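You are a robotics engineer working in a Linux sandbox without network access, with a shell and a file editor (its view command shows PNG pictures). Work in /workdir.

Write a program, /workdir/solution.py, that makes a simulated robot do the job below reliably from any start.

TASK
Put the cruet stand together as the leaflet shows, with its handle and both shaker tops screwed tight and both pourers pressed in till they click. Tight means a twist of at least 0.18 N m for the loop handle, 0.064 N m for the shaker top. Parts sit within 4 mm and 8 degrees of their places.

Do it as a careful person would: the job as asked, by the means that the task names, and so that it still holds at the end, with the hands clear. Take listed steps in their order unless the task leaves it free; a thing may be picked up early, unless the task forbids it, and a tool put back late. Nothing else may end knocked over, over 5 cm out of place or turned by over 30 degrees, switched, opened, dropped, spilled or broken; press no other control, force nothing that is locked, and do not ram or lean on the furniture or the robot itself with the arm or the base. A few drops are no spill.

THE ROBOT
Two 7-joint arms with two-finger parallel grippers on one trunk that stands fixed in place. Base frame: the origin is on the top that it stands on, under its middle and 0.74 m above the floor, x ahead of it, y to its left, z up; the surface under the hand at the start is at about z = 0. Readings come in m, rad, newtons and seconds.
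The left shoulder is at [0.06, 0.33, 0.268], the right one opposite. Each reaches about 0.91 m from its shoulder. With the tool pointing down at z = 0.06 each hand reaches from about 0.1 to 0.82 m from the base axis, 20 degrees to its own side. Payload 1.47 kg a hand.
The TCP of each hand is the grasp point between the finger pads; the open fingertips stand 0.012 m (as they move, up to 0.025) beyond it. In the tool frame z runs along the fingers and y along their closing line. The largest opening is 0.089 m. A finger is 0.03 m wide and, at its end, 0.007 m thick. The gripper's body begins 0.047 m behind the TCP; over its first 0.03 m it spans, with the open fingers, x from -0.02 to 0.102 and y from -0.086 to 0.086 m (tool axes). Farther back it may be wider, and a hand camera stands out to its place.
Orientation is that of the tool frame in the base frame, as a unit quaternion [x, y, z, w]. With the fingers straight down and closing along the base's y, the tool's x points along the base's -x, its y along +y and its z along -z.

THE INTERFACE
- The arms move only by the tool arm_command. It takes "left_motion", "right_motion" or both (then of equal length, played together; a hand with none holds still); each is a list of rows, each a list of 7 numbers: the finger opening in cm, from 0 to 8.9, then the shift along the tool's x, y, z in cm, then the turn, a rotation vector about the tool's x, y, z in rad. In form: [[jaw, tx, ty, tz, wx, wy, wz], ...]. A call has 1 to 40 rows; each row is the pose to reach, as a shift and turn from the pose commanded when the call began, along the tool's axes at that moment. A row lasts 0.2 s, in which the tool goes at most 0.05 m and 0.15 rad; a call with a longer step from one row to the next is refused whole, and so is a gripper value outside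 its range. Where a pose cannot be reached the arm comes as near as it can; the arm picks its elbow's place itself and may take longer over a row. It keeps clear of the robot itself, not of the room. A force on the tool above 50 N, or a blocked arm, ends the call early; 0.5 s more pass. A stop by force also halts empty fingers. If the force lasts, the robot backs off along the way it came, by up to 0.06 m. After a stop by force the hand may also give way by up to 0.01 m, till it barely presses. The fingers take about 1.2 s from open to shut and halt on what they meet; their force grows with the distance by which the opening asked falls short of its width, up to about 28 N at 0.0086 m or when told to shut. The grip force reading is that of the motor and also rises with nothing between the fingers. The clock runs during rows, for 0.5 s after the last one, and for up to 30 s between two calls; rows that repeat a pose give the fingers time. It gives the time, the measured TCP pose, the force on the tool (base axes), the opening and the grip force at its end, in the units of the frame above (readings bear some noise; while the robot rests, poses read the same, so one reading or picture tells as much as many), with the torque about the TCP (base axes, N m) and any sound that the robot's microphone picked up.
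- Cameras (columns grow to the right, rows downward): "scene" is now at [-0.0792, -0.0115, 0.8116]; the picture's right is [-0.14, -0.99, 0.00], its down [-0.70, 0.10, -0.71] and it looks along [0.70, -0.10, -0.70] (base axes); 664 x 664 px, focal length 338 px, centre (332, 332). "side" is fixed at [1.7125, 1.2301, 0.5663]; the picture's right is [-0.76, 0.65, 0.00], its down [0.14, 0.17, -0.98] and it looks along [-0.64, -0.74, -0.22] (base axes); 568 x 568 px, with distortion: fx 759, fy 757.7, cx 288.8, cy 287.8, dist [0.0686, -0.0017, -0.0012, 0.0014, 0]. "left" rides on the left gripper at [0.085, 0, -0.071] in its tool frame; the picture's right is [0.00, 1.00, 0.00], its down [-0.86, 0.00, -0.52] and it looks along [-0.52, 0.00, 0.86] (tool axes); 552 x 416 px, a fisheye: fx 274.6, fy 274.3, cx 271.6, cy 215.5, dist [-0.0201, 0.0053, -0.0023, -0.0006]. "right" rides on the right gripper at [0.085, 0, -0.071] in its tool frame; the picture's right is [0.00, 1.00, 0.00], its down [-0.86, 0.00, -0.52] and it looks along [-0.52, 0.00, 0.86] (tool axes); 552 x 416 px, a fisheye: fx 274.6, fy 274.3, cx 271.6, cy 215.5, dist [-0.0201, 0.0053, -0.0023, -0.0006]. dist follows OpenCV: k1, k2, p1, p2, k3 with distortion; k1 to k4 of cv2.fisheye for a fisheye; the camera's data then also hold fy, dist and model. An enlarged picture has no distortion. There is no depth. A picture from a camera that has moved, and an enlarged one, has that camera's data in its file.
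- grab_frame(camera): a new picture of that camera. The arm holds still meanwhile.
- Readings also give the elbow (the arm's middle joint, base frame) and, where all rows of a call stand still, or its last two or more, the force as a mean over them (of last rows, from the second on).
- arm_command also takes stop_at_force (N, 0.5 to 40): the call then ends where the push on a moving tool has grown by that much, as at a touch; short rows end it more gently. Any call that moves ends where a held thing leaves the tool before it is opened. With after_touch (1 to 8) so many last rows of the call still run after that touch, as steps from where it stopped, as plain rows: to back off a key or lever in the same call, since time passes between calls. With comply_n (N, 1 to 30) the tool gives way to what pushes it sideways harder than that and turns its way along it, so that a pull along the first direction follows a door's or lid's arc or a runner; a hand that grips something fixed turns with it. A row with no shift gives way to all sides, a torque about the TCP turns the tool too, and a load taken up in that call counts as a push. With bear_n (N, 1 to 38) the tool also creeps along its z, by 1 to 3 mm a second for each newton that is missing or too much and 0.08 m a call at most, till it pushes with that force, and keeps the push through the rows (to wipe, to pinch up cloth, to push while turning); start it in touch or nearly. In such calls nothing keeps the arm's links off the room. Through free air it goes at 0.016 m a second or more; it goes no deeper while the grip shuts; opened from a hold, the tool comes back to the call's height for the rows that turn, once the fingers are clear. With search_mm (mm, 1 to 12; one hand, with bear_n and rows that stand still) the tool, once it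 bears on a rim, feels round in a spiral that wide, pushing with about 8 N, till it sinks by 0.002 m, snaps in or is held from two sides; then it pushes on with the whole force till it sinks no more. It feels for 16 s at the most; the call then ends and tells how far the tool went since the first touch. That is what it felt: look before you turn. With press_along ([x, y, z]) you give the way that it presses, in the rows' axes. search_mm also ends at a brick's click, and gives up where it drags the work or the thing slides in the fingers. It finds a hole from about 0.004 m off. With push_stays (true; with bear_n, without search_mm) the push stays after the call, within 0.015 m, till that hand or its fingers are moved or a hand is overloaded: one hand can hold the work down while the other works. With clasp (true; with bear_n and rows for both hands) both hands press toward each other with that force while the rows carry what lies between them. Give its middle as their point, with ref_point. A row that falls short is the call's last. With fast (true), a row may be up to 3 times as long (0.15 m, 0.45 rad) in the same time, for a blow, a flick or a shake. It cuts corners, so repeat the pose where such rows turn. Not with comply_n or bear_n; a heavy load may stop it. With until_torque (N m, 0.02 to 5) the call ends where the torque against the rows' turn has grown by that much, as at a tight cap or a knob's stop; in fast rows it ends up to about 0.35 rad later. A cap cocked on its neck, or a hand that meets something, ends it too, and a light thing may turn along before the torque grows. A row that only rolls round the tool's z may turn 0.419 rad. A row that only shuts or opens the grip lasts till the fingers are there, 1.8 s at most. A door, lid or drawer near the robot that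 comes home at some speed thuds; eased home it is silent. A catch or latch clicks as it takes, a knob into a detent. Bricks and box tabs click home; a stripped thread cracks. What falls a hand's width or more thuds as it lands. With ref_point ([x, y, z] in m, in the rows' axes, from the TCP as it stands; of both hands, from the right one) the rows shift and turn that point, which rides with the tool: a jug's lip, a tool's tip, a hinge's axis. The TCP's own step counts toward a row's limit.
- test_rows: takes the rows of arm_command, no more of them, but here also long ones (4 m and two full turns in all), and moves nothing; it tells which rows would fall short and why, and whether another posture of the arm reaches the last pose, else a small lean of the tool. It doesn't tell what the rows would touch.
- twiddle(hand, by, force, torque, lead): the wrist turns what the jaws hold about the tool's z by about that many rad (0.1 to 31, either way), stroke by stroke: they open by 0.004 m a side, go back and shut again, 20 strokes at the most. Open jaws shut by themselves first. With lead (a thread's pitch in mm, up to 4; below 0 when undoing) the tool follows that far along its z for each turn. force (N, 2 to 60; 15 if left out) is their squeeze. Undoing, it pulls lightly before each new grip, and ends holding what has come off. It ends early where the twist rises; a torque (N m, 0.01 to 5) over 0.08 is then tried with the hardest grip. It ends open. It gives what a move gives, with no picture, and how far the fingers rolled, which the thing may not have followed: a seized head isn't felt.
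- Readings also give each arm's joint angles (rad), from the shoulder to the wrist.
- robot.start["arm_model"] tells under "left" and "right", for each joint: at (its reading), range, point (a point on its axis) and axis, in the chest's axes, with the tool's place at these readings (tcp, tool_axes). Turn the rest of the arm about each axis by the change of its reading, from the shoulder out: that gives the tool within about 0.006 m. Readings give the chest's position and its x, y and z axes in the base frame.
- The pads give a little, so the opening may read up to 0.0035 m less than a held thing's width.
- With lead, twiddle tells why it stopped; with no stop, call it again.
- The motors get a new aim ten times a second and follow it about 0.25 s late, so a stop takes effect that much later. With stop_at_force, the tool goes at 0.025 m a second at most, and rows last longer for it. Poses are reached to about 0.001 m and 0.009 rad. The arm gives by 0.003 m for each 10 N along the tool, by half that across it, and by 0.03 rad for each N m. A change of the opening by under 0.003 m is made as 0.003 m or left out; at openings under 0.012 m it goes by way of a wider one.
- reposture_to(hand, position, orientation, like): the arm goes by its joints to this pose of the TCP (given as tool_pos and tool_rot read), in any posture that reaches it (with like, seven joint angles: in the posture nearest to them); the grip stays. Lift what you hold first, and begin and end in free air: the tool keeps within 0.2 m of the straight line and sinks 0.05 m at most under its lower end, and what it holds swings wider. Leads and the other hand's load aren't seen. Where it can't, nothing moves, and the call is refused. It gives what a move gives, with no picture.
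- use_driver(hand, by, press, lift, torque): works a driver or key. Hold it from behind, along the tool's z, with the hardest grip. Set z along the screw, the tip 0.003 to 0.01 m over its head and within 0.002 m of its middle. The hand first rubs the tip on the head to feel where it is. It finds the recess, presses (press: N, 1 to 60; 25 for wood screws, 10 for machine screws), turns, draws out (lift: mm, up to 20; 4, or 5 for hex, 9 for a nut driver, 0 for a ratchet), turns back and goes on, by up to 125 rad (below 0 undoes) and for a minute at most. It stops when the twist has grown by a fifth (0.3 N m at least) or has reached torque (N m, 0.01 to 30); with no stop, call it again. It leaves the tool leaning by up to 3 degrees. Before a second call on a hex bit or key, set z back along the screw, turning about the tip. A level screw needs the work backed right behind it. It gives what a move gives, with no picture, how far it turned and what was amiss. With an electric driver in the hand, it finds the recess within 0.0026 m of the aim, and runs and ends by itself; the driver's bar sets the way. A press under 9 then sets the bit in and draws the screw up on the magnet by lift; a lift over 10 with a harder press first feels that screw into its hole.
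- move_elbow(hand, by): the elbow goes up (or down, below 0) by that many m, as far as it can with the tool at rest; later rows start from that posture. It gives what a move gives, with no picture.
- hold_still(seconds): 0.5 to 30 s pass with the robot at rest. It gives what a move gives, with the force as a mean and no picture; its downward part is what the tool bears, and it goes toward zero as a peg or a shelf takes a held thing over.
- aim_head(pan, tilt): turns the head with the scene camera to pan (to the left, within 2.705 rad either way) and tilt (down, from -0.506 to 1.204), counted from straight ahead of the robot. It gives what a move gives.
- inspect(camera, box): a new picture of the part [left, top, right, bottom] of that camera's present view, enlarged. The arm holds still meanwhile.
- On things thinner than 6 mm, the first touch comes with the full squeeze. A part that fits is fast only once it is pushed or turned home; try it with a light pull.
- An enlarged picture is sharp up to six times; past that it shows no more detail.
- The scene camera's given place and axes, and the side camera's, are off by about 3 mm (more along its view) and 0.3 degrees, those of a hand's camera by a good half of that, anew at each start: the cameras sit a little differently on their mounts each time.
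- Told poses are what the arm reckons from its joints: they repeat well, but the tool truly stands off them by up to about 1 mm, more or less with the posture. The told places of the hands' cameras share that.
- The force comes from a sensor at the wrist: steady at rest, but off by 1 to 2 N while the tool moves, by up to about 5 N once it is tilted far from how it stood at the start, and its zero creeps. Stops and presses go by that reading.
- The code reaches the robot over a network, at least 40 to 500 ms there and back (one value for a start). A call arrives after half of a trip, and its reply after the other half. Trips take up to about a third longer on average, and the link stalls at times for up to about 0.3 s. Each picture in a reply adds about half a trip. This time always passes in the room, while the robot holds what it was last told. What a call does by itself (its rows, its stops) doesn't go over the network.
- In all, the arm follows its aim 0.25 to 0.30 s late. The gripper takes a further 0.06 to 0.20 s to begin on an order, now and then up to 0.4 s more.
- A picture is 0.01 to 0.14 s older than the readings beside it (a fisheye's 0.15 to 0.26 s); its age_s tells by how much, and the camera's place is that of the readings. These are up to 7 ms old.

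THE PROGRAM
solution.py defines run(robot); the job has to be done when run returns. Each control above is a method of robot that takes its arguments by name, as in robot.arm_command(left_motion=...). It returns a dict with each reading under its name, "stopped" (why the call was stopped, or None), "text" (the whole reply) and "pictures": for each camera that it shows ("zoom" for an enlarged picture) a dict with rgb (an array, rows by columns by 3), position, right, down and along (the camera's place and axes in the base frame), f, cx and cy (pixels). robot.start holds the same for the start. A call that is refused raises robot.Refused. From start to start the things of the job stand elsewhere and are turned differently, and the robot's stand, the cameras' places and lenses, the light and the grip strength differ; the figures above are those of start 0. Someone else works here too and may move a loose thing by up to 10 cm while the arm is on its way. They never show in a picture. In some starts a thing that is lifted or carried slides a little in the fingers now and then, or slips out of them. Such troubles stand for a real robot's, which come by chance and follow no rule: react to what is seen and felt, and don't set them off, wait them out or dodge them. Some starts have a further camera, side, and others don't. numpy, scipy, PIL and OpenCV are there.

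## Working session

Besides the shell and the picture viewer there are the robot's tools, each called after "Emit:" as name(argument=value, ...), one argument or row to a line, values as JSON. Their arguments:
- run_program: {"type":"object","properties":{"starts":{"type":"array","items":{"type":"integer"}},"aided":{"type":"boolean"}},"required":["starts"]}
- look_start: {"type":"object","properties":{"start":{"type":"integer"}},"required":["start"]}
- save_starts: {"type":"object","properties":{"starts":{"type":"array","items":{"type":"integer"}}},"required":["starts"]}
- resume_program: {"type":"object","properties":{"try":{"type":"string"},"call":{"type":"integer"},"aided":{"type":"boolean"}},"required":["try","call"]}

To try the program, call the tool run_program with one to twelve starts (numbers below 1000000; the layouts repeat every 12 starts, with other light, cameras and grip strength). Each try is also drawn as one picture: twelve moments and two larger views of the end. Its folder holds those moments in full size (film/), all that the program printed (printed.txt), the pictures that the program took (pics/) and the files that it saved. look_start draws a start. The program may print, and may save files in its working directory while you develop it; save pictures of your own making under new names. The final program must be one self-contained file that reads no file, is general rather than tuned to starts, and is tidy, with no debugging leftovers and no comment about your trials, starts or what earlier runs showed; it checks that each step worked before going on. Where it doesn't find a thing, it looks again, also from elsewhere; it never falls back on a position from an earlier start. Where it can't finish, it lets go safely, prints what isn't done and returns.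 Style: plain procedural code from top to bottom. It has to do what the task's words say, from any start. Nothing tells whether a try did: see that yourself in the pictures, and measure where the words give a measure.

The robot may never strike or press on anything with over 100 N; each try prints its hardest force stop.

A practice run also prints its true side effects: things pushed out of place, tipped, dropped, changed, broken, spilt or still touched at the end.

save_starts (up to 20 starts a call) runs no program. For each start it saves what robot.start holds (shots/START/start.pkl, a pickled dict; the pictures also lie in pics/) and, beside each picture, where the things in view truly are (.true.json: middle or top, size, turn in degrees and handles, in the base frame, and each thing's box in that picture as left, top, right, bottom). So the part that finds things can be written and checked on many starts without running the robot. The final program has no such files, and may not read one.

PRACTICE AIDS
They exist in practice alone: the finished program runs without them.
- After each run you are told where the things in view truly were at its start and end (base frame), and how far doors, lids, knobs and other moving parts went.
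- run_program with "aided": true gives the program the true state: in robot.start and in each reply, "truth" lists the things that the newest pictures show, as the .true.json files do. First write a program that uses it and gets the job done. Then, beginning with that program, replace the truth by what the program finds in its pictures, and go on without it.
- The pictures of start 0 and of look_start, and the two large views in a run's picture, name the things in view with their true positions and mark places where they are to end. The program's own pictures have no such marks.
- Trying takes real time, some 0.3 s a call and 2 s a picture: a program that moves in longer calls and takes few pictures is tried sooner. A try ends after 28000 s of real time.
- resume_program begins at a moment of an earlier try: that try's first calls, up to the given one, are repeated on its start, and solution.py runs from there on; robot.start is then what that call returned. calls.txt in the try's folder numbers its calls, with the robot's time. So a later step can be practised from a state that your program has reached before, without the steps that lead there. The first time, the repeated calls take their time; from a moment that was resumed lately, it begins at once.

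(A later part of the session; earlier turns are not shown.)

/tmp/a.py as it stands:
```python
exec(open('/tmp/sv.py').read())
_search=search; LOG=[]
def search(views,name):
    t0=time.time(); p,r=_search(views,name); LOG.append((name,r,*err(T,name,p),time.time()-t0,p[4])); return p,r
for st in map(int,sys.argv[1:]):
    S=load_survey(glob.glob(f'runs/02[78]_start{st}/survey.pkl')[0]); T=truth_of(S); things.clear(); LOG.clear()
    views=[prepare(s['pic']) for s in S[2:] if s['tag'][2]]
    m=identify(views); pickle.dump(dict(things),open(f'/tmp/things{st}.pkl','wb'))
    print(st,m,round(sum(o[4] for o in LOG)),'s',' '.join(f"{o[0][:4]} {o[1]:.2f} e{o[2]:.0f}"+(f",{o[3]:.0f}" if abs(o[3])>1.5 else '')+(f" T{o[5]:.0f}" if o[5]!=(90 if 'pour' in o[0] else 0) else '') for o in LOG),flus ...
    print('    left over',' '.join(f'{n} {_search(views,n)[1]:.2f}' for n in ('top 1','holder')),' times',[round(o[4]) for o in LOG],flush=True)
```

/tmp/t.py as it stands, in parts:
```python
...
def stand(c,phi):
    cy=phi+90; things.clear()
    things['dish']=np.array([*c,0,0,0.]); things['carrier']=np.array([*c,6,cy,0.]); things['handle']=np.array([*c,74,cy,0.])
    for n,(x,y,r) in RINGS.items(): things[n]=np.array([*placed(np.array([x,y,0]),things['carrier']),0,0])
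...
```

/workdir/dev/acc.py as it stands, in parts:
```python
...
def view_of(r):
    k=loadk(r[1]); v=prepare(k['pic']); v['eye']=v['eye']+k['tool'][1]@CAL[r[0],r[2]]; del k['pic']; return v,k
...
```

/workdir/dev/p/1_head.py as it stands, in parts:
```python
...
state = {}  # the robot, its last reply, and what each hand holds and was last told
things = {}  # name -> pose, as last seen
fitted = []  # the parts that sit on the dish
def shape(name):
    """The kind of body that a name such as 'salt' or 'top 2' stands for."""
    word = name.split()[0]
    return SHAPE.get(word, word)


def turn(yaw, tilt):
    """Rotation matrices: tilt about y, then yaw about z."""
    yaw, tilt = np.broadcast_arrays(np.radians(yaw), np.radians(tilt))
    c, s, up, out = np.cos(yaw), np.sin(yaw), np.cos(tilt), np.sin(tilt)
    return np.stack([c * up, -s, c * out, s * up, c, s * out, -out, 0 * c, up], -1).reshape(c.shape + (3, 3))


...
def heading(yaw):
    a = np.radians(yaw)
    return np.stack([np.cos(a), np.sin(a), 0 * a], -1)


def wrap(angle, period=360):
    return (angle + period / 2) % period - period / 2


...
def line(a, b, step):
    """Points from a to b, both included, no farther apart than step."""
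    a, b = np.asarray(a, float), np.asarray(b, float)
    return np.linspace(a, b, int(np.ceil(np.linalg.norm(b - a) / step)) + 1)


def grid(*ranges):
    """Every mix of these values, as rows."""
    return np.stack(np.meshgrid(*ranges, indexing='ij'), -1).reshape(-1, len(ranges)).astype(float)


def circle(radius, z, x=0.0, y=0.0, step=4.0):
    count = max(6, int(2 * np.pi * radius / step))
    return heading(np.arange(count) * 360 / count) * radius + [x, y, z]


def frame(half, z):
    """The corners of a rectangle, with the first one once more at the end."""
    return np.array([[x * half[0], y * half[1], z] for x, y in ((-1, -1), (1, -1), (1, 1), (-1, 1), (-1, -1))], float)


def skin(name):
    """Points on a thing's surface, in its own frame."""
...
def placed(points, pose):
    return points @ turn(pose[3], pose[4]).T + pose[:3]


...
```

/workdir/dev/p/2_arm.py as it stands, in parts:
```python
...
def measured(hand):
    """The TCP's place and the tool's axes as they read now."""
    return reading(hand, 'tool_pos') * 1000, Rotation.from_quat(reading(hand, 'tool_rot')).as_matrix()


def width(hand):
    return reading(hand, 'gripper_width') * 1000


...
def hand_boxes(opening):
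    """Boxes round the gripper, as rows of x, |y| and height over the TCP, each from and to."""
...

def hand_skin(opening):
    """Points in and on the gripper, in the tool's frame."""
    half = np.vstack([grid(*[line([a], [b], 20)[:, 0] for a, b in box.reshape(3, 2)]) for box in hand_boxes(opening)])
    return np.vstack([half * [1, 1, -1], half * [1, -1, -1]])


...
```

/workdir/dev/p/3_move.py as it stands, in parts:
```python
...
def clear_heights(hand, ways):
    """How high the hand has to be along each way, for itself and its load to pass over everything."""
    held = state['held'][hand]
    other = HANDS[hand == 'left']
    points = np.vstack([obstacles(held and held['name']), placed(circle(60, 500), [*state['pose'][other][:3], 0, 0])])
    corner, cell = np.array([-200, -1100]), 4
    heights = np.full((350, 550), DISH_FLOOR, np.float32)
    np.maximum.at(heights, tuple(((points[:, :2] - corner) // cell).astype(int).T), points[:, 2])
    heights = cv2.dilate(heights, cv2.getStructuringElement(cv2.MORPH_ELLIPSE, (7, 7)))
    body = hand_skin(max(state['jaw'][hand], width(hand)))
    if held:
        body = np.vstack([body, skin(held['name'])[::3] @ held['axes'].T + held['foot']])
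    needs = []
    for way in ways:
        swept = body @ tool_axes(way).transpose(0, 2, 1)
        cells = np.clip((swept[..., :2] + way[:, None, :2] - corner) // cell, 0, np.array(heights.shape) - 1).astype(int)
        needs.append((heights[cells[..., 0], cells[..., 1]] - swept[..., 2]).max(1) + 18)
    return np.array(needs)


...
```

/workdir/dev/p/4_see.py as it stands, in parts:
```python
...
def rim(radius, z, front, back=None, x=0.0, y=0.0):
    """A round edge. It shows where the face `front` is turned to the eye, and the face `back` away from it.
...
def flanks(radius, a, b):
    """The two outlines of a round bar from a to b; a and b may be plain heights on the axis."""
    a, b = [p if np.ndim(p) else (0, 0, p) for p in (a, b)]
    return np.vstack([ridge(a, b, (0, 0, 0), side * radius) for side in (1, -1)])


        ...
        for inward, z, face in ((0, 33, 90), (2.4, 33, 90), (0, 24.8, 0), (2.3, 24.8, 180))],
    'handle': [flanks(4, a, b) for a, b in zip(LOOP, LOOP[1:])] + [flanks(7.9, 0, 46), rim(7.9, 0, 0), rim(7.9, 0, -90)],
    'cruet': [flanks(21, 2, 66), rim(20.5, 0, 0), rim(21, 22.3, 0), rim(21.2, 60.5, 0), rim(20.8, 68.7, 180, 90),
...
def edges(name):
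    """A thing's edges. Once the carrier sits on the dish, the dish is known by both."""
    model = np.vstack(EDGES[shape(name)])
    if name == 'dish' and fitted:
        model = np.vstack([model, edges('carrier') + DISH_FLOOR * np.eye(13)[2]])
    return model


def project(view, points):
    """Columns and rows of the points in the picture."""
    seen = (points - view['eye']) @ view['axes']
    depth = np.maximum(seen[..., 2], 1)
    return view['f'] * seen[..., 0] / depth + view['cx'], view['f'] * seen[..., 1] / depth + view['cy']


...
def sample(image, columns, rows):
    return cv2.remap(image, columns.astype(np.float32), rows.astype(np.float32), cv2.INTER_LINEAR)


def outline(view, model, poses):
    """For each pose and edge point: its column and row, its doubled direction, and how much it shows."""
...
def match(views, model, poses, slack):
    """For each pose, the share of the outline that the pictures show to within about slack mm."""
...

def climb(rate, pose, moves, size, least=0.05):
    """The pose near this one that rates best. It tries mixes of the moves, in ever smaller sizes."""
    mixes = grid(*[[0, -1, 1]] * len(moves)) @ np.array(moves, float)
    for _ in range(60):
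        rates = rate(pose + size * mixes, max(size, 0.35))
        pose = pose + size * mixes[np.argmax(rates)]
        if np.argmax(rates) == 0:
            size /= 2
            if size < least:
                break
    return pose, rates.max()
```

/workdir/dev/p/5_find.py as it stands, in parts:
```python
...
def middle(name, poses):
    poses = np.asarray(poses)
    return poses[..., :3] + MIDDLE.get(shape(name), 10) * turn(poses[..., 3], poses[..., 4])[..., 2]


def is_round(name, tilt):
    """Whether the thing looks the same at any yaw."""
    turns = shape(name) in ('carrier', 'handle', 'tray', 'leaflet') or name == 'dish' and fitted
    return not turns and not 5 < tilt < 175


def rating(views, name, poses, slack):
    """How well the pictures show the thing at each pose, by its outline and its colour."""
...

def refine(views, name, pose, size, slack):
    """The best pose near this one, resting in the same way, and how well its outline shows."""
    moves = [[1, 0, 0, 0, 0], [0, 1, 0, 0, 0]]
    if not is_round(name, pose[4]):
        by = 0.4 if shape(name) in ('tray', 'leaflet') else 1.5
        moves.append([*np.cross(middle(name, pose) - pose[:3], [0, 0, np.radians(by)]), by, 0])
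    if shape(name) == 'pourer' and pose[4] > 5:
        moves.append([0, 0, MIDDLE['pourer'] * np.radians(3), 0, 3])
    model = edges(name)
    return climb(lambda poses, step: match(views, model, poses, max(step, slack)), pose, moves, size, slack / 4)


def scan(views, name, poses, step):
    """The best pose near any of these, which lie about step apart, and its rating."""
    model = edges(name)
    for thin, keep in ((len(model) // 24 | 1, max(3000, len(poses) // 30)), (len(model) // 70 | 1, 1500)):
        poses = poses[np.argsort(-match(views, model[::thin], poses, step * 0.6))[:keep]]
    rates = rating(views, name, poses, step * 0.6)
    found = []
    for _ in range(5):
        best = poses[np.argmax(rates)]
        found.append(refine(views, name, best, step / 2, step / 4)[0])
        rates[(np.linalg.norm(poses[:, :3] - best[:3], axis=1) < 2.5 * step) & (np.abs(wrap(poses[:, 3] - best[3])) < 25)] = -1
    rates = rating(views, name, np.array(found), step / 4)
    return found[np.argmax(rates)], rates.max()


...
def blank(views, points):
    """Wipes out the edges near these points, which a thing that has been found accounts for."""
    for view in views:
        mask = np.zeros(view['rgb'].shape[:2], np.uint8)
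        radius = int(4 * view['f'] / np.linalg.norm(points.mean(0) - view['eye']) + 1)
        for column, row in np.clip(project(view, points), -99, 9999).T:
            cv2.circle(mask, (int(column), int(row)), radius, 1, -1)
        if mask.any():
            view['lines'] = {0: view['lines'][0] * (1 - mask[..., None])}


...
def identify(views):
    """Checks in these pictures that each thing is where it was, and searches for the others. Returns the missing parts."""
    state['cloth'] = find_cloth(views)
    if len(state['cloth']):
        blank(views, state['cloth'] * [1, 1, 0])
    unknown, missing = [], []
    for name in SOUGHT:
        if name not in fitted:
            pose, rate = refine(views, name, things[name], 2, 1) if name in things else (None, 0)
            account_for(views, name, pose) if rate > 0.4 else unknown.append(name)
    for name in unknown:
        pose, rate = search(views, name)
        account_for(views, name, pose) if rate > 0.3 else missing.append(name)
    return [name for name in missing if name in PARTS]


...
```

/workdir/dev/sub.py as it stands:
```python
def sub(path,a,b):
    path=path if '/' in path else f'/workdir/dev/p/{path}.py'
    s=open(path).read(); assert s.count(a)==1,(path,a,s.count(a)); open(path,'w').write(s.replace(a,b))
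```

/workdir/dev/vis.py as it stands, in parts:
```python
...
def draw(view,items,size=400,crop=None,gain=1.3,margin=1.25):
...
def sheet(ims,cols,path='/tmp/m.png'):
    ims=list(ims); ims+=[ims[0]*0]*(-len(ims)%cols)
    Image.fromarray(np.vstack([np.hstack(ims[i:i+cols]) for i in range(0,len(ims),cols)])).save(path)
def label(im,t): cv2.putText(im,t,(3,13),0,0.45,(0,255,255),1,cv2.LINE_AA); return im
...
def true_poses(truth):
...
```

```bash
cd /workdir; cat >> dev/p/5_find.py <<'EOF'


def locate(view, name):
    """The pose of a thing in a close picture, near where it was, and its rating."""
    pose = things[name]
    shifts = np.arange(-8, 9, 2)
    poses = pose + grid(shifts, shifts, [0], [0] if is_round(name, pose[4]) else np.arange(-12, 13, 3), [0])
    best = poses[np.argmax(match([view], edges(name), poses, 1.2))]
    return refine([view], name, best, 1, 0.4)
EOF
cat > /tmp/c.py <<'EOF'
import os
os.environ['PARTS']='1_head 2_arm 3_move 4_see 5_find'
exec(open('dev/acc.py').read().split('def data')[0])
from collections import defaultdict
rng=np.random.default_rng(0); R=defaultdict(list)
for r in rows:
    if r[3]=='survey': continue
    v,k=view_of(r); T=true_poses(k['truth']); name=r[3][0]
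    if r[4] and r[4]==name: continue
    c=[t for t in T if t[0]==name.split()[0]]
    if not c: continue
    p=min(c,key=lambda t:np.linalg.norm(t[1][:3]-k['things'][name][:3]))[1].copy()
    fitted.clear(); tag=name.split()[0]
    if len(r[3])>1 and r[3][1]=='carrier':
        fitted.append('carrier'); cc=[t for t in T if t[0]=='carrier'][0][1]; p[3]=cc[3]; tag='stand'
    if name.startswith('pourer') and p[4]>45:
        cen=min(c,key=lambda t:np.linalg.norm(t[1][:3]-k['things'][name][:3]))[2]; y=k['things'][name][3]
        p=np.array([*(cen-turn(y,p[4])@[0,0,27]),y,p[4]]); tag+=' lying'
    elif name!='dish' and p[2]>5: tag+=' fitted'
    q0=p+[*rng.uniform(-4,4,2),0,rng.uniform(-4,4),0]
    if 'lying' in tag: m=middle(name,q0); q0[4]=90; q0[:3]+=m-middle(name,q0)
    things[name]=q0
    q,s=locate(v,name)
    things[name]=p+[*(22*heading(rng.uniform(0,360)))[:2],0,0,0]; _,s2=locate(v,name)
    e=np.linalg.norm((middle(name,q)-middle(name,p))[:2])
    R[tag+(' held '+r[4].split()[0] if r[4] else '')].append((s,s2,e,0 if is_round(name,p[4]) else abs(wrap(q[3]-p[3])),abs(q[4]-p[4])))
for t,a in sorted(R.items()):
    a=np.array(a); print(f'{t:26s} n{len(a):3d} rate {a[:,0].min():.2f} {np.median(a[:,0]):.2f}  false {a[:,1].max():.2f}  err {np.median(a[:,2]):.1f} {a[:,2].max():.1f} yaw {np.median(a[:,3]):.1f} {a[:,3].max():.1f} tilt {a[:,4].max():.1f}')
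EOF
OMP_NUM_THREADS=1 python3 /tmp/c.py; cat /tmp/w.txt /tmp/t.txt
```

```text
carrier                    n 15 rate 0.47 0.57  false 0.61  err 0.8 21.4 yaw 0.3 0.5 tilt 0.0
dish                       n 96 rate 0.60 0.77  false 0.85  err 0.9 2.4 yaw 0.0 0.0 tilt 0.0
dish held carrier          n 11 rate 0.45 0.55  false 0.62  err 0.9 1.4 yaw 0.0 0.0 tilt 0.0
handle                     n 11 rate 0.44 0.55  false 0.65  err 3.1 5.6 yaw 0.6 2.1 tilt 0.0
handle fitted              n  7 rate 0.52 0.60  false 0.45  err 1.0 2.1 yaw 1.2 1.6 tilt 0.0
holder                     n 11 rate 0.42 0.64  false 0.23  err 1.0 2.3 yaw 0.0 0.0 tilt 0.0
holder fitted              n  7 rate 0.43 0.61  false 0.62  err 1.2 1.6 yaw 0.0 0.0 tilt 0.0
oil                        n  5 rate 0.63 0.70  false 0.21  err 1.2 1.8 yaw 0.0 0.0 tilt 0.0
oil fitted                 n  5 rate 0.37 0.64  false 0.25  err 0.7 0.9 yaw 0.0 0.0 tilt 0.0
oil fitted held pourer     n  2 rate 0.47 0.50  false 0.28  err 0.7 0.9 yaw 0.0 0.0 tilt 0.0
pepper                     n  7 rate 0.64 0.74  false 0.16  err 1.2 1.7 yaw 0.0 0.0 tilt 0.0
pepper fitted              n  5 rate 0.56 0.64  false 0.30  err 0.5 1.0 yaw 0.0 0.0 tilt 0.0
pepper fitted held top     n  5 rate 0.55 0.72  false 0.73  err 1.1 1.3 yaw 0.0 0.0 tilt 0.0
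pourer fitted              n 12 rate 0.50 0.58  false 0.36  err 0.6 1.2 yaw 0.0 0.0 tilt 0.0
pourer lying               n 16 rate 0.48 0.60  false 0.34  err 0.8 1.4 yaw 0.6 2.0 tilt 3.8
salt                       n  5 rate 0.78 0.83  false 0.21  err 0.6 2.1 yaw 0.0 0.0 tilt 0.0
salt fitted                n  5 rate 0.66 0.71  false 0.33  err 0.9 1.4 yaw 0.0 0.0 tilt 0.0
salt fitted held top       n  5 rate 0.67 0.76  false 0.23  err 1.0 1.4 yaw 0.0 0.0 tilt 0.0
stand                      n 29 rate 0.35 0.52  false 0.64  err 0.8 2.1 yaw 0.2 0.7 tilt 0.0
stand held handle          n 11 rate 0.44 0.52  false 0.56  err 0.8 1.6 yaw 0.2 0.4 tilt 0.0
stand held holder          n  7 rate 0.31 0.34  false 0.38  err 1.4 1.7 yaw 0.4 0.8 tilt 0.0
stand held oil             n  5 rate 0.21 0.24  false 0.41  err 1.2 1.9 yaw 0.4 0.5 tilt 0.0
stand held pepper          n  5 rate 0.23 0.26  false 0.08  err 0.7 1.3 yaw 0.3 0.4 tilt 0.0
stand held salt            n  5 rate 0.25 0.26  false 0.27  err 1.2 1.9 yaw 0.4 0.9 tilt 0.0
stand held vinegar         n  4 rate 0.18 0.21  false 0.20  err 0.8 1.6 yaw 0.3 0.7 tilt 0.0
top                        n 10 rate 0.49 0.58  false 0.23  err 1.1 1.9 yaw 0.0 0.0 tilt 0.0
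top fitted                 n 10 rate 0.48 0.57  false 0.60  err 1.0 3.4 yaw 0.0 0.0 tilt 0.0
vinegar                    n  5 rate 0.70 0.71  false 0.22  err 1.3 1.8 yaw 0.0 0.0 tilt 0.0
vinegar fitted             n  4 rate 0.59 0.66  false 0.23  err 0.9 1.4 yaw 0.0 0.0 tilt 0.0
vinegar fitted held pourer n  2 rate 0.51 0.51  false 0.25  err 0.8 0.9 yaw 0.0 0.0 tilt 0.0
```

```bash
cd /workdir; python3 - <<'EOF'
exec(open('dev/sub.py').read())
sub('2_arm','''def hand_skin(opening):
    """Points in and on the gripper, in the tool's frame."""
    half = np.vstack([grid(*[line([a], [b], 20)[:, 0] for a, b in box.reshape(3, 2)]) for box in hand_boxes(opening)])
''','''def hand_skin(boxes, step):
    """Points in and on these boxes of the gripper, in the tool's frame."""
    half = np.vstack([grid(*[line([a], [b], step)[:, 0] for a, b in box.reshape(3, 2)]) for box in boxes])
''')
sub('3_move',"hand_skin(max(state['jaw'][hand], width(hand)))","hand_skin(hand_boxes(max(state['jaw'][hand], width(hand))), 20)")
sub('4_see','''def climb(rate''','''def nearest(view, points):
    """A picture of how far from the eye the body with these points is; infinite where it is not."""
    depths = (points - view['eye']) @ view['axes'][:, 2]
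    spots = np.column_stack([*np.clip(project(view, points), -999, 9999), depths])[depths > 20]
    picture = np.full(view['rgb'].shape[:2], 1e6, np.float32)
    for column, row, depth in spots[np.argsort(-spots[:, 2])]:
        cv2.circle(picture, (int(column), int(row)), int(4 * view['f'] / depth + 0.5), depth, -1)
    return picture


def in_sight(view, model, pose, cover):
    """The edges at this pose that the body with the points `cover` does not hide."""
    columns, rows, _, _ = outline(view, model, pose[None])
    depths = (placed(model[:, :3], pose) - view['eye']) @ view['axes'][:, 2]
    return model[sample(nearest(view, cover), columns, rows)[0] > depths - 5]


def climb(rate''')
sub('4_see',"[flanks(7.9, 0, 46), rim(7.9, 0, 0), rim(7.9, 0, -90)]","[flanks(7.9, 18, 46)]")
sub('5_find','''        mask = np.zeros(view['rgb'].shape[:2], np.uint8)
        radius = int(4 * view['f'] / np.linalg.norm(points.mean(0) - view['eye']) + 1)
        for column, row in np.clip(project(view, points), -99, 9999).T:
            cv2.circle(mask, (int(column), int(row)), radius, 1, -1)
        if mask.any():
            view['lines'] = {0: view['lines'][0] * (1 - mask[..., None])}
''','''        free = nearest(view, points) > 1e5
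        if not free.all():
            view['lines'] = {0: view['lines'][0] * free[..., None]}
''')
sub('5_find','def refine(views, name, pose, size, slack):','def refine(views, name, model, pose, size, slack):')
sub('5_find','''    model = edges(name)
    return climb(''','''    return climb(''')
sub('5_find','refine(views, name, best, step / 2','refine(views, name, model, best, step / 2')
sub('5_find','refine(views, name, things[name], 2, 1)','refine(views, name, edges(name), things[name], 2, 1)')
s=open('dev/p/5_find.py').read()
s=s[:s.index('def locate')]+'''def fingers(hand):
    """Points in and on the fingers as they stand."""
    tcp, tool = measured(hand)
    return hand_skin(hand_boxes(width(hand) + 4)[:2], 6) @ tool.T + tcp


def locate(view, name, cover):
    """The pose of a thing in a close picture, near where it was, and its rating."""
    pose = things[name]
    model = in_sight(view, edges(name), pose, cover)
    shifts = np.arange(-8, 9, 2)
    poses = pose + grid(shifts, shifts, [0], [0] if is_round(name, pose[4]) else np.arange(-12, 13, 3), [0])
    return refine([view], name, model, poses[np.argmax(match([view], model, poses, 1.2))], 1, 0.4)
'''
open('dev/p/5_find.py','w').write(s)
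s=open('/tmp/c.py').read()
s=s.replace("    q,s=locate(v,name)\n","""    tcp,tool=k['tool']; cover=[hand_skin(hand_boxes(k['width']+4)[:2],6)@tool.T+tcp]
    for n,pp,cc in T:
        if np.linalg.norm(pp[:3]-p[:3])<1 and n==name.split()[0] or n in('dish','carrier') and name=='dish' and not(r[4]=='carrier'==n) or n=='dish'==name or n=='pourer' and pp[4]>45 or np.linalg.norm(cc-p[:3])>200: continue
        cover.append(placed(skin(n),pp))
    cover=np.vstack(cover)
    q,s=locate(v,name,cover)
""").replace("_,s2=locate(v,name)","q2,s2=locate(v,name,cover); s2*=np.linalg.norm(q2[:3]-q[:3])>3")
s=s.replace("    R[tag","    if e>3: print(r,tag,p,q,s)\n    R[tag")
open('/tmp/c.py','w').write(s)
EOF
OMP_NUM_THREADS=1 python3 /tmp/c.py; cat /tmp/w.txt /tmp/t.txt
```

```text
(4, 'runs/026_start4/k017.pkl', 'right', ('carrier',), None) carrier [ 540.46 -397.55    4.     87.      0.  ] [ 519.67 -403.03    4.     87.08    0.  ] 0.5272979789404019
(5, 'runs/026_start5/k039.pkl', 'left', ('top 2', 'pepper'), None) top fitted [ 448. -102.   56.   45.    0.] [ 451.39 -102.44   56.     45.01    0.  ] 0.5660847148107376
(5, 'runs/026_start5/k048.pkl', 'left', ('handle',), None) handle fitted [500. -83.  74. -38.   0.] [504.45 -76.9   74.   -39.04   0.  ] 0.6819908283061523
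carrier                    n 15 rate 0.50 0.60  false 0.14  err 0.9 21.5 yaw 0.3 0.5 tilt 0.0
dish                       n 96 rate 0.64 0.78  false 0.46  err 0.9 2.4 yaw 0.0 0.0 tilt 0.0
dish held carrier          n 11 rate 0.68 0.78  false 0.43  err 1.0 1.4 yaw 0.0 0.0 tilt 0.0
handle                     n 11 rate 0.47 0.66  false 0.69  err 1.2 2.3 yaw 0.5 1.8 tilt 0.0
handle fitted              n  7 rate 0.58 0.67  false 0.59  err 1.3 7.6 yaw 1.0 1.3 tilt 0.0
holder                     n 11 rate 0.42 0.64  false 0.23  err 1.0 2.3 yaw 0.0 0.0 tilt 0.0
holder fitted              n  7 rate 0.44 0.64  false 0.46  err 1.2 1.8 yaw 0.0 0.0 tilt 0.0
oil                        n  5 rate 0.63 0.70  false 0.21  err 1.3 1.8 yaw 0.0 0.0 tilt 0.0
oil fitted                 n  5 rate 0.58 0.64  false 0.26  err 0.7 1.0 yaw 0.0 0.0 tilt 0.0
oil fitted held pourer     n  2 rate 0.51 0.54  false 0.30  err 0.7 0.9 yaw 0.0 0.0 tilt 0.0
pepper                     n  7 rate 0.64 0.74  false 0.16  err 1.2 1.7 yaw 0.0 0.0 tilt 0.0
pepper fitted              n  5 rate 0.58 0.65  false 0.31  err 0.5 1.0 yaw 0.0 0.0 tilt 0.0
pepper fitted held top     n  5 rate 0.62 0.81  false 0.21  err 1.1 2.9 yaw 0.0 0.0 tilt 0.0
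pourer fitted              n 12 rate 0.54 0.65  false 0.48  err 0.5 1.3 yaw 0.0 0.0 tilt 0.0
pourer lying               n 16 rate 0.33 0.60  false 0.41  err 0.8 1.7 yaw 0.6 4.7 tilt 3.8
salt                       n  5 rate 0.78 0.83  false 0.21  err 0.6 2.1 yaw 0.0 0.0 tilt 0.0
salt fitted                n  5 rate 0.67 0.74  false 0.33  err 0.9 1.4 yaw 0.0 0.0 tilt 0.0
salt fitted held top       n  5 rate 0.68 0.88  false 0.24  err 1.0 1.5 yaw 0.0 0.0 tilt 0.0
stand                      n 29 rate 0.47 0.59  false 0.26  err 0.9 2.1 yaw 0.2 0.7 tilt 0.0
stand held handle          n 11 rate 0.47 0.55  false 0.17  err 0.8 1.6 yaw 0.2 0.4 tilt 0.0
stand held holder          n  7 rate 0.46 0.59  false 0.20  err 1.2 1.7 yaw 0.5 0.8 tilt 0.0
stand held oil             n  5 rate 0.53 0.57  false 0.19  err 1.2 2.0 yaw 0.4 0.5 tilt 0.0
stand held pepper          n  5 rate 0.45 0.52  false 0.00  err 0.7 1.3 yaw 0.3 0.4 tilt 0.0
stand held salt            n  5 rate 0.51 0.53  false 0.29  err 1.2 1.9 yaw 0.2 0.7 tilt 0.0
stand held vinegar         n  4 rate 0.64 0.69  false 0.23  err 0.8 1.6 yaw 0.2 0.7 tilt 0.0
top                        n 10 rate 0.49 0.58  false 0.31  err 1.1 1.9 yaw 0.0 0.0 tilt 0.0
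top fitted                 n 10 rate 0.57 0.74  false 0.23  err 1.1 3.4 yaw 0.0 0.0 tilt 0.0
vinegar                    n  5 rate 0.70 0.71  false 0.26  err 1.3 1.8 yaw 0.0 0.0 tilt 0.0
vinegar fitted             n  4 rate 0.59 0.63  false 0.22  err 1.0 1.4 yaw 0.0 0.0 tilt 0.0
vinegar fitted held pourer n  2 rate 0.60 0.62  false 0.26  err 0.8 0.9 yaw 0.0 0.0 tilt 0.0
13 [] 126 s tray 0.83 e2 tray 0.83 e2 dish 0.87 e1 carr 0.85 e2 oil 0.68 e2 vine 0.60 e2 pepp 0.79 e2 salt 0.75 e3 sock 0.89 e2 sock 0.88 e2 hand 0.60 e3 top  0.73 e2 top  0.63 e2 hold 0.48 e3 pour 0.69 e3 T88 pour 0.55 e2 T89
    left over top 1 0.40 holder 0.23  times [4, 3, 1, 9, 1, 1, 1, 1, 1, 1, 17, 20, 16, 23, 13, 14]
20 [] 149 s tray 0.89 e3 tray 0.89 e3 dish 0.81 e2 carr 0.81 e3 oil 0.58 e2 vine 0.57 e3 pepp 0.67 e2 salt 0.61 e3 sock 0.68 e3 sock 0.63 e3 hand 0.53 e2 top  0.61 e3 top  0.54 e4 hold 0.39 e4 pour 0.49 e3 T85 pour 0.41 e3 T79
```

```bash
cd /workdir; grep -n -B4 -A8 "take carrier" runs/026_start4/printed.txt | cut -c1-150 | head -40; for s in 0 1 2 3 5 6 7 8 9 10 11; do grep -h "take dish" runs/026_start$s/printed.txt | cut -c1-50 | tr '\n' ' '; echo; done;  grep -c "take" runs/026_start*/printed.txt | tr '\n' ' '
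```

```text
27-   LOOK dish [500.0, -70.0, 0.0, -80.0, 0.0]
28-68 travel<calibrate l [500.6, -69.4, 149.6, -112.3, -0.1] F[0.2, 0.0, 0.0] T0.0 w88.8 g0
29-   LOOK dish [500.0, -70.0, 0.0, -80.0, 0.0]
30-73 travel<park l [419.3, 360.5, 339.2, 179.9, 15.1] F[-0.3, 0.2, -0.3] T-0.01 w88.8 g0
31:   take carrier [458.0, -416.0, 72.0, -177.0, 0.0] 40.0 40
32-75 travel<take r [458.2, -416.0, 132.2, -177.1, -0.3] F[0.0, -0.2, -0.4] T0.0 w39.5 g0
33-   LOOK carrier [540.5, -397.6, 4.0, 87.0, 0.0]
34:   take carrier [540.0, -398.0, 72.0, -183.0, 0.0] 25.6 40
35-77 travel<take r [540.1, -397.0, 132.1, 177.0, 0.0] F[-0.1, -0.1, -0.1] T0.0 w39.5 g0
36-   LOOK carrier [540.5, -397.6, 4.0, 87.0, 0.0]
37-79 take<fit_carrier r [539.8, -397.3, 107.3, 177.0, 0.0] F[0.1, 0.0, -0.3] T0.0 w39.5 g0
38-81 take<fit_carrier r [540.4, -398.3, 72.1, 177.0, 0.0] F[-0.1, 0.1, -0.5] T0.02 w39.5 g0
39-83 set_jaws<take r [540.4, -398.3, 72.3, 177.1, 0.0] F[-0.3, -0.1, -0.6] T0.01 w17.9 g28
40-86 travel<fit_carrier r [539.9, -397.6, 212.3, 177.0, 0.0] F[0.0, 0.0, -1.8] T0.01 w17.9 g28
41-89 travel<fit_carrier r [500.5, -69.7, 212.7, -80.0, 0.4] F[-0.2, -0.2, -2.0] T-0.01 w17.9 g29
42-91 travel<fit_carrier r [501.2, -70.3, 183.1, -80.1, -0.1] F[0.2, 0.1, -2.0] T0.0 w17.9 g27
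   take dish [567.0, -191.0, 75.0, -154.0, 0.0] 40 
   take dish [516.0, 138.0, 75.0, 177.0, 0.0] 40.0 
   take dish [638.0, -126.0, 75.0, -172.0, 0.0] 40 
   take dish [522.0, -132.0, 75.0, -176.0, 0.0] 40 
   take dish [586.0, -139.0, 75.0, -168.0, 0.0] 40 
   take dish [563.0, -36.0, 75.0, -131.0, 0.0] 40. 
   take dish [516.0, 134.0, 75.0, 173.0, 0.0] 40.0 
   take dish [613.0, -135.0, 75.0, -184.0, 0.0] 40 
   take dish [589.0, -125.0, 75.0, -151.0, 0.0] 40 
   take dish [637.0, -96.0, 75.0, -181.0, 0.0] 40. 
   take dish [524.0, -66.0, 75.0, -116.0, 0.0] 40. 
runs/026_start0/printed.txt:21 runs/026_start1/printed.txt:26 runs/026_start10/printed.txt:29 runs/026_start11/printed.txt:98 runs/026_start2/printed.txt:62 runs/026_start3/printed.txt:22 runs/026_start4/printed.txt:25 runs/026_start5/printed.txt:79 runs/026_start6/printed.txt:10 runs/026_start7/printed.txt:79 runs/026_start8/printed.txt:22 runs/026_start9/printed.txt:81 
```

View /tmp/m.png

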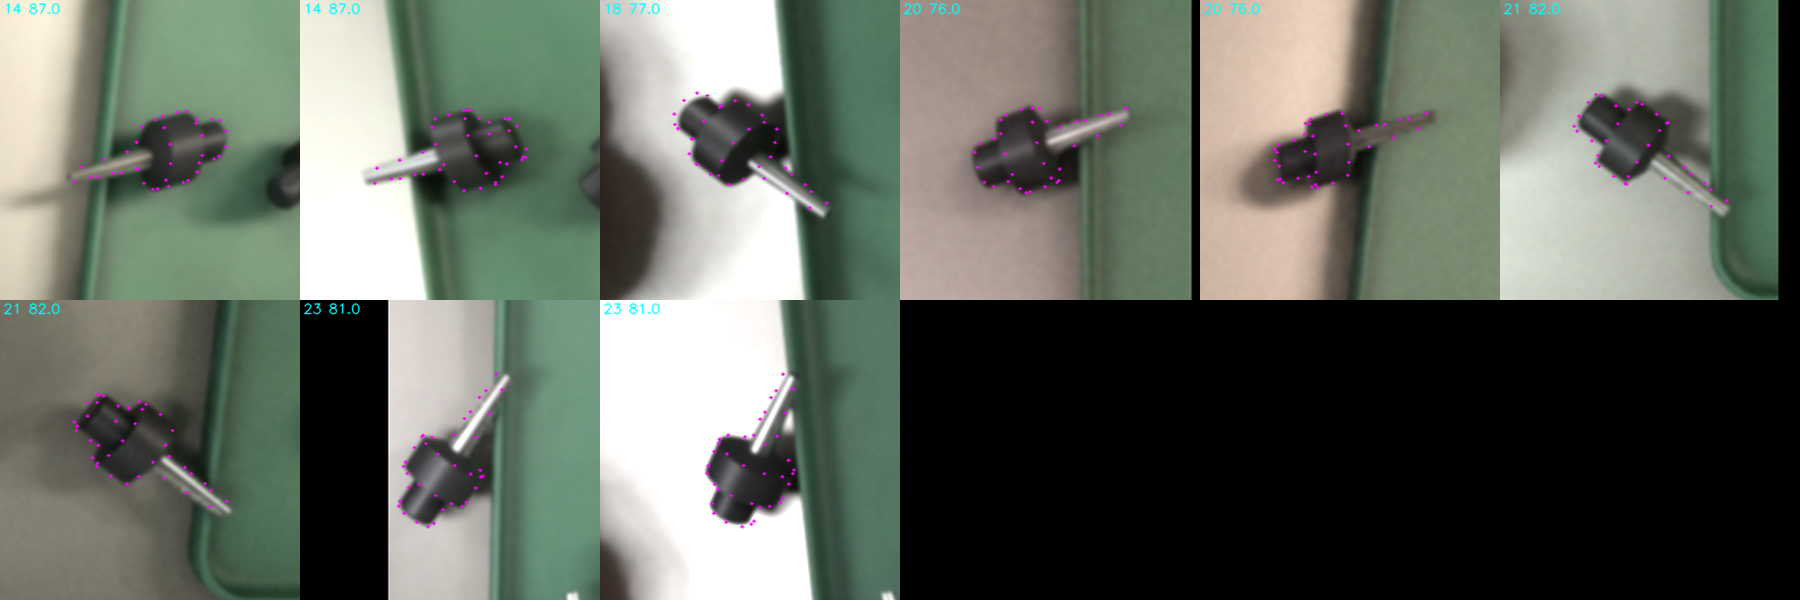

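```bash
cd /workdir; ps aux | grep "a.py" | head -3; python3 - <<'EOF'
exec(open('dev/sub.py').read())
sub('4_see',"""    columns, rows, _, _ = outline(view, model, pose[None])
    depths = (placed(model[:, :3], pose) - view['eye']) @ view['axes'][:, 2]
    return model[sample(nearest(view, cover), columns, rows)[0] > depths - 5]""","""    columns, rows, _, _ = outline(view, model, pose[None])
    depths = (placed(model[:, :3], pose) - view['eye']) @ view['axes'][:, 2]
    shown = sample(nearest(view, cover), columns, rows)[0] > depths - 5
    return model[shown] if shown.mean() > 0.15 else model""")
EOF
OMP_NUM_THREADS=1 python3 /tmp/d.py
```

```text
agent     5999  0.0  0.0   4320  2656 ?        S    00:24   0:00 grep a.py
carrier 
  rate [0.74 0.5  0.63 0.71 0.62 0.65 0.59 0.62 0.51 0.69 0.7 ] 
  ahead [-0.5 -0.5  0.3 -0.6 -0.  -1.1  0.1 -0.7 -1.5 -1.2 -0.6] 
  up [1.5 4.1 1.7 0.3 0.8 0.9 0.8 0.6 3.1 1.2 1.9]
handle 
  rate [0.63 0.52 0.49 0.45 0.46 0.64 0.41 0.34 0.44 0.49 0.36] 
  ahead [ 0.7 14.1  4.1  3.9 -8.4  2.6 -2.3 -1.9 -6.5  2.7  3.2] 
  up [ -4.  -10.4  -4.7   0.7  11.4  -3.6   3.6   4.2  11.6  -4.2  -7.1]
holder 
  rate [0.23 0.33 0.58 0.6  0.34 0.29 0.39] 
  ahead [15.5 -4.2 -1.6  0.9  0.6  0.3 -0.4] 
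  up [-13.3  12.5  -0.   -1.   -3.5  -1.6  -0.7]
oil 
  rate [0.33 0.28 0.28 0.48 0.59] 
  ahead [ 3.8  5.4 -0.2 -0.4 -1. ] 
  up [-4.7 -5.2 -0.1 -0.1  0.3]
pepper 
  rate [0.42 0.37 0.46 0.29 0.44] 
  ahead [-0.  -0.9 -0.2 -0.6  0.5] 
  up [-0.1  0.8 -0.1  0.4  0.3]
pourer 
  rate [0. 0. 0. 0.] 
  ahead [-5.4 -5.3 -8.4 -7.6] 
  up [ -9.7 -11.6 -12.6  -6.3]
salt 
  rate [0.2  0.39 0.3  0.29 0.28] 
  ahead [ 0.2  1.7 -1.9  0.6  0.2] 
  up [-0.5 -0.8  0.8 -0.1  0.8]
top 
  rate [0.37 0.48 0.6  0.67 0.39 0.55 0.41 0.68 0.16 0.44] 
  ahead [0.7 2.4 0.3 0.1 8.  3.  0.4 1.8 3.1 0.1] 
  up [-11.1 -11.7 -10.3   2.3  -5.6 -13.8  -3.7  -3.9  -2.2  -1.4]
vinegar 
  rate [0.33 0.45 0.4  0.5 ] 
  ahead [1.6 1.3 1.4 0.5] 
  up [-3.8 -0.5 -0.9 -0.6]
```

View /tmp/m.png

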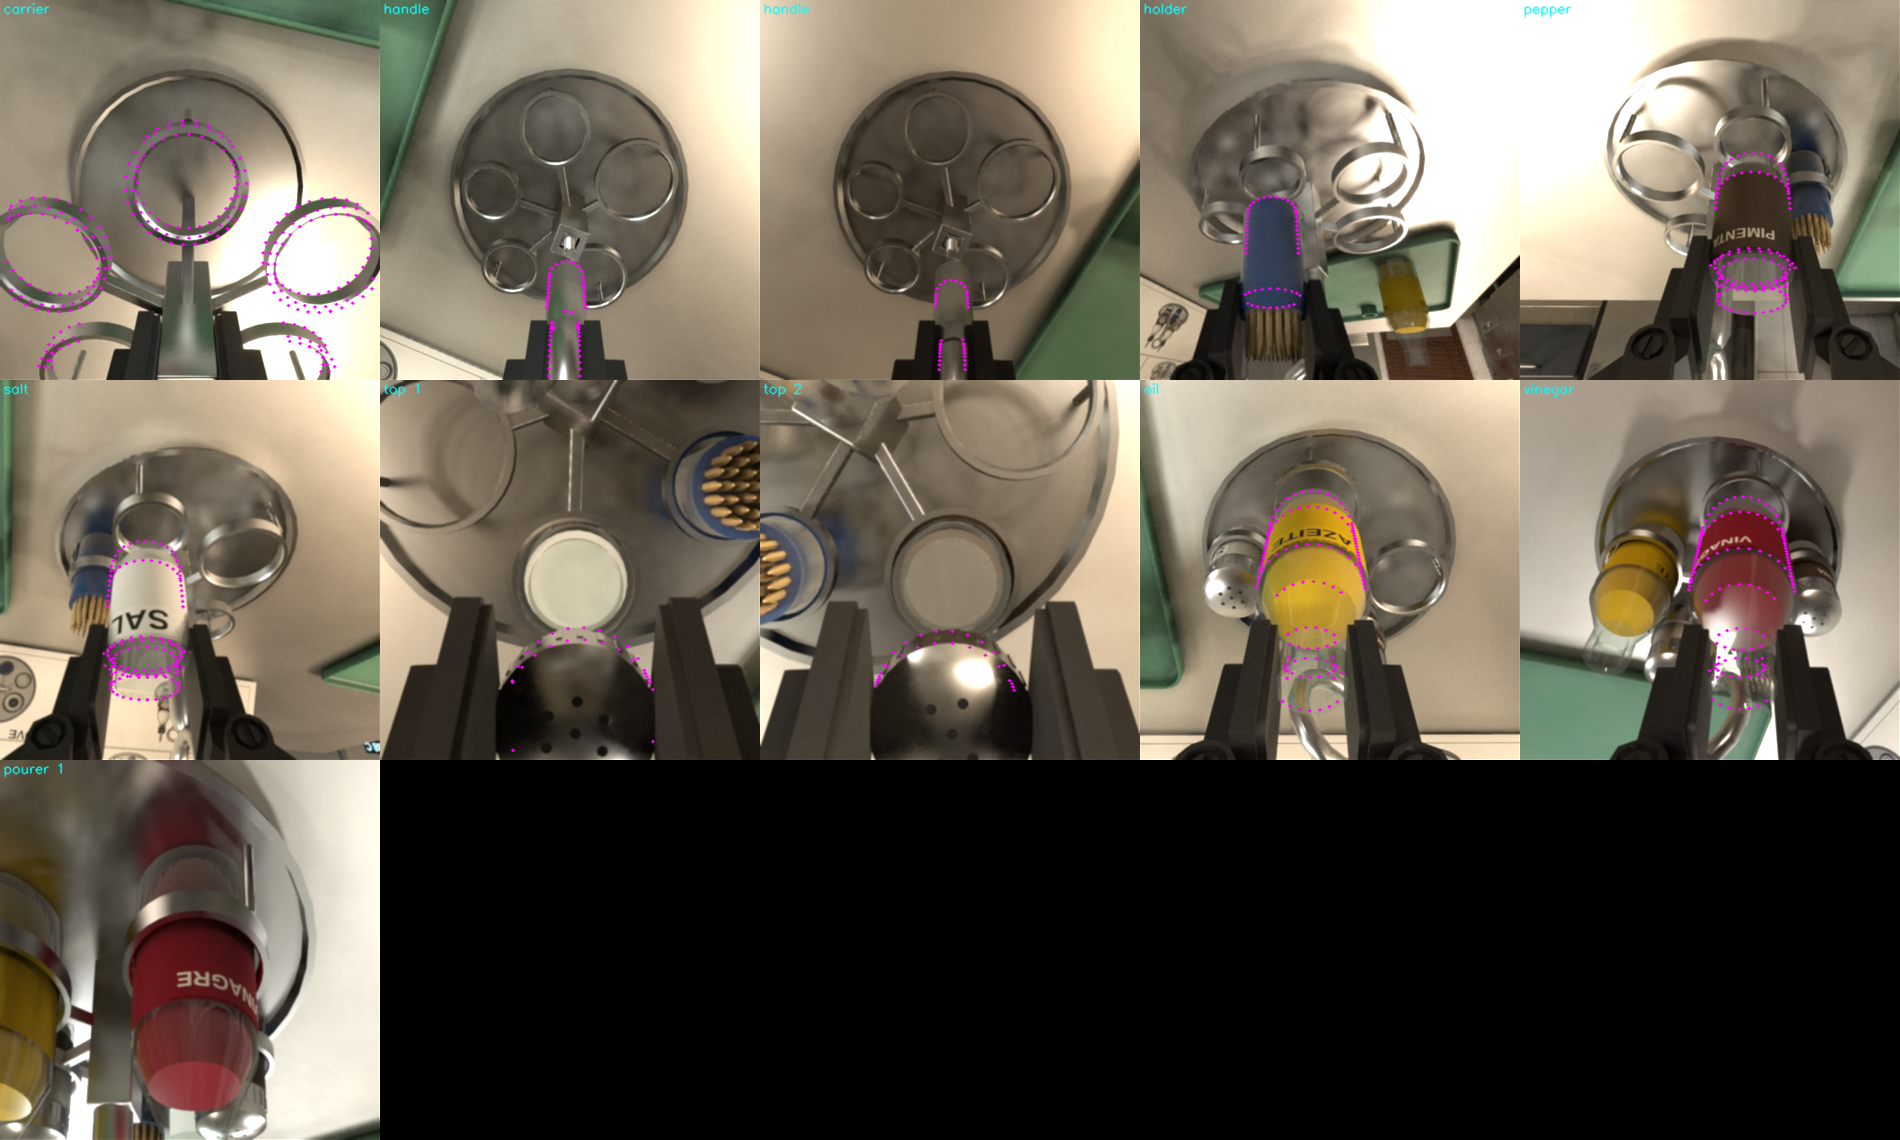

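```bash
cd /workdir; cat > /tmp/d.py <<'EOF'
import os
os.environ['PARTS']='1_head 2_arm 3_move 4_see 5_find'
exec(open('dev/acc.py').read().split('def data')[0])
E=[];ims=[]
for r in rows:
    if r[3]==('dish',) and not r[4]:
        v,k=view_of(r); p=[t for t in true_poses(k['truth']) if t[0]=='dish'][0][1]; tcp,tool=k['tool']
        if np.linalg.norm(tcp[:2]-p[:2])>20: continue
        cover=hand_skin(hand_boxes(k['width']+4)[:2],6)@tool.T+tcp
        things['dish']=p; q,_=locate(v,'dish',cover)
        P=q*[1,1,1,0,0]+grid([-1,-.5,0,.5,1],[-1,-.5,0,.5,1],[0],np.arange(0,90,1.),[0]); s=match([v],edges('post'),P,0.35); b=P[np.argmax(s)]
        E.append((wrap(b[3]-p[3],90),s.max(),tcp[2],wrap(np.degrees(np.arctan2(-tool[0,1],tool[1,1]))-p[3],90)))
        if abs(E[-1][0])>4 and len(ims)<10: ims.append(draw(v,[(edges('post'),b)],size=300,margin=1.6))
    if r[3]!='survey' and len(r[3])==1 and r[3][0].startswith('pourer') and not r[4]:
        v,k=view_of(r); name=r[3][0]; things[name]=k['things'][name]; tcp,tool=k['tool']
        q,s=locate(v,name,hand_skin(hand_boxes(k['width']+4)[:2],6)@tool.T+tcp); print(round(s,2),end=' ')
        if s<0.5: ims.append(label(draw(v,[(edges(name),q)],size=300,margin=1.6),f'{s:.2f}'))
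E=np.array(E); print(len(E),np.round(np.sort(np.abs(E[:,0])),0)); print(E[np.abs(E[:,0])>4])
if ims: sheet(ims,5)
EOF
OMP_NUM_THREADS=1 python3 /tmp/d.py; cat /tmp/w.txt /tmp/t.txt | cut -c1-260
```

```text
0.51 0.55 0.77 0.71 0.54 0.43 0.66 0.52 0.55 0.78 0.52 0.54 0.75 0.64 0.63 0.75 96 [ 0.  0.  0.  0.  0.  0.  0.  0.  0.  0.  0.  1.  1.  1.  1.  1.  1.  1.  1.  1.  1.  1.  1.  1.  1.  1.  1.  2.  2.  2.  2.  2.  2.  2.  2.  2.  2.  2.  2.  2.  2.  2.  3.  3.  3.  3.  3.  3.  3.  3.  3.  4.  4.  4.
  4.  4.  4.  4.  4.  4.  5.  5.  5.  5.  5.  6.  6.  6.  6.  7.  7.  7.  7.  7.  7.  8.  8.  8.  8.  9.  9.  9.  9. 10. 10. 12. 13. 13. 15. 16. 16. 16. 16. 16. 17. 19.]
[[ -5.     0.43 134.5    0.24]
 [ -9.     0.4  134.5   -0.24]
 [-12.     0.29 134.3    0.02]
 [-15.     0.29 135.2   -0.24]
 [ -5.     0.34 150.   -40.74]
 [ -6.     0.38 150.3   31.94]
 [ -7.     0.37 134.4    0.15]
 [-19.     0.37 135.1    0.1 ]
 [  9.     0.45 149.9    0.55]
 [ -6.     0.31 149.8   20.96]
 [ -6.     0.3  151.1   17.77]
 [-16.     0.25 134.8    0.13]
 [ -8.     0.27 135.5    0.1 ]
 [-16.     0.27 134.4   -0.18]
 [-10.     0.28 135.3    0.1 ]
 [ -7.     0.29 149.6   20.74]
 [ -5.     0.4  149.8   17.66]
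 [-16.     0.3  135.1   -0.07]
 [-16.     0.34 135.1   -0.24]
 [ -7.     0.33 149.4   19.55]
 [ -5.     0.33 150.    16.96]
 [-10.     0.34 134.4    0.1 ]
 [  7.     0.39 149.9  -42.16]
 [ -6.     0.34 150.7   43.89]
 [-13.     0.31 134.8    0.12]
 [-16.     0.31 134.9    0.21]
 [ -9.     0.4  150.3   27.45]
 [ -7.     0.34 150.1  -42.52]
 [-13.     0.28 134.5   -0.01]
 [ -8.     0.34 135.1   -0.13]
 [ -9.     0.29 133.9    0.07]
 [-17.     0.28 135.4    0.1 ]
 [ -7.     0.38 150.1   17.07]
 [ -8.     0.3  134.6    0.31]
 [ -8.     0.27 149.6   27.92]
 [ -5.     0.39 149.9   43.89]]
13 [] 126 s tray 0.83 e2 tray 0.83 e2 dish 0.87 e1 carr 0.85 e2 oil 0.68 e2 vine 0.60 e2 pepp 0.79 e2 salt 0.75 e3 sock 0.89 e2 sock 0.88 e2 hand 0.60 e3 top  0.73 e2 top  0.63 e2 hold 0.48 e3 pour 0.69 e3 T88 pour 0.55 e2 T89
    left over top 1 0.40 holder 0.23  times [4, 3, 1, 9, 1, 1, 1, 1, 1, 1, 17, 20, 16, 23, 13, 14]
18 [] 132 s tray 0.81 e1 tray 0.81 e1 dish 0.81 e1 carr 0.84 e2 oil 0.70 e1 vine 0.58 e1 pepp 0.76 e2 salt 0.77 e1 sock 0.83 e1 sock 0.77 e0 hand 0.54 e1 top  0.68 e1 top  0.54 e2 hold 0.45 e2 pour 0.64 e1 T74 pour 0.56 e2 T86
    left over top 1 0.47 holder 0.24  times [5, 4, 1, 9, 1, 1, 1, 1, 1, 1, 20, 20, 18, 19, 16, 14]
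20 [] 149 s tray 0.89 e3 tray 0.89 e3 dish 0.81 e2 carr 0.81 e3 oil 0.58 e2 vine 0.57 e3 pepp 0.67 e2 salt 0.61 e3 sock 0.68 e3 sock 0.63 e3 hand 0.53 e2 top  0.61 e3 top  0.54 e4 hold 0.39 e4 pour 0.49 e3 T85 pour 0.41 e3 T79
    left over top 1 0.41 holder 0.25  times [4, 3, 1, 9, 1, 1, 1, 1, 1, 1, 28, 29, 17, 18, 16, 19]
17 [] 132 s tray 0.81 e3 tray 0.81 e3 dish 0.78 e3 carr 0.81 e3 oil 0.68 e4 vine 0.51 e4 pepp 0.76 e4 salt 0.62 e4 sock 0.75 e4 sock 0.68 e3 hand 0.56 e3 top  0.61 e4 top  0.52 e3 hold 0.47 e4 pour 0.50 e4 T86 pour 0.46 e4 T89
```

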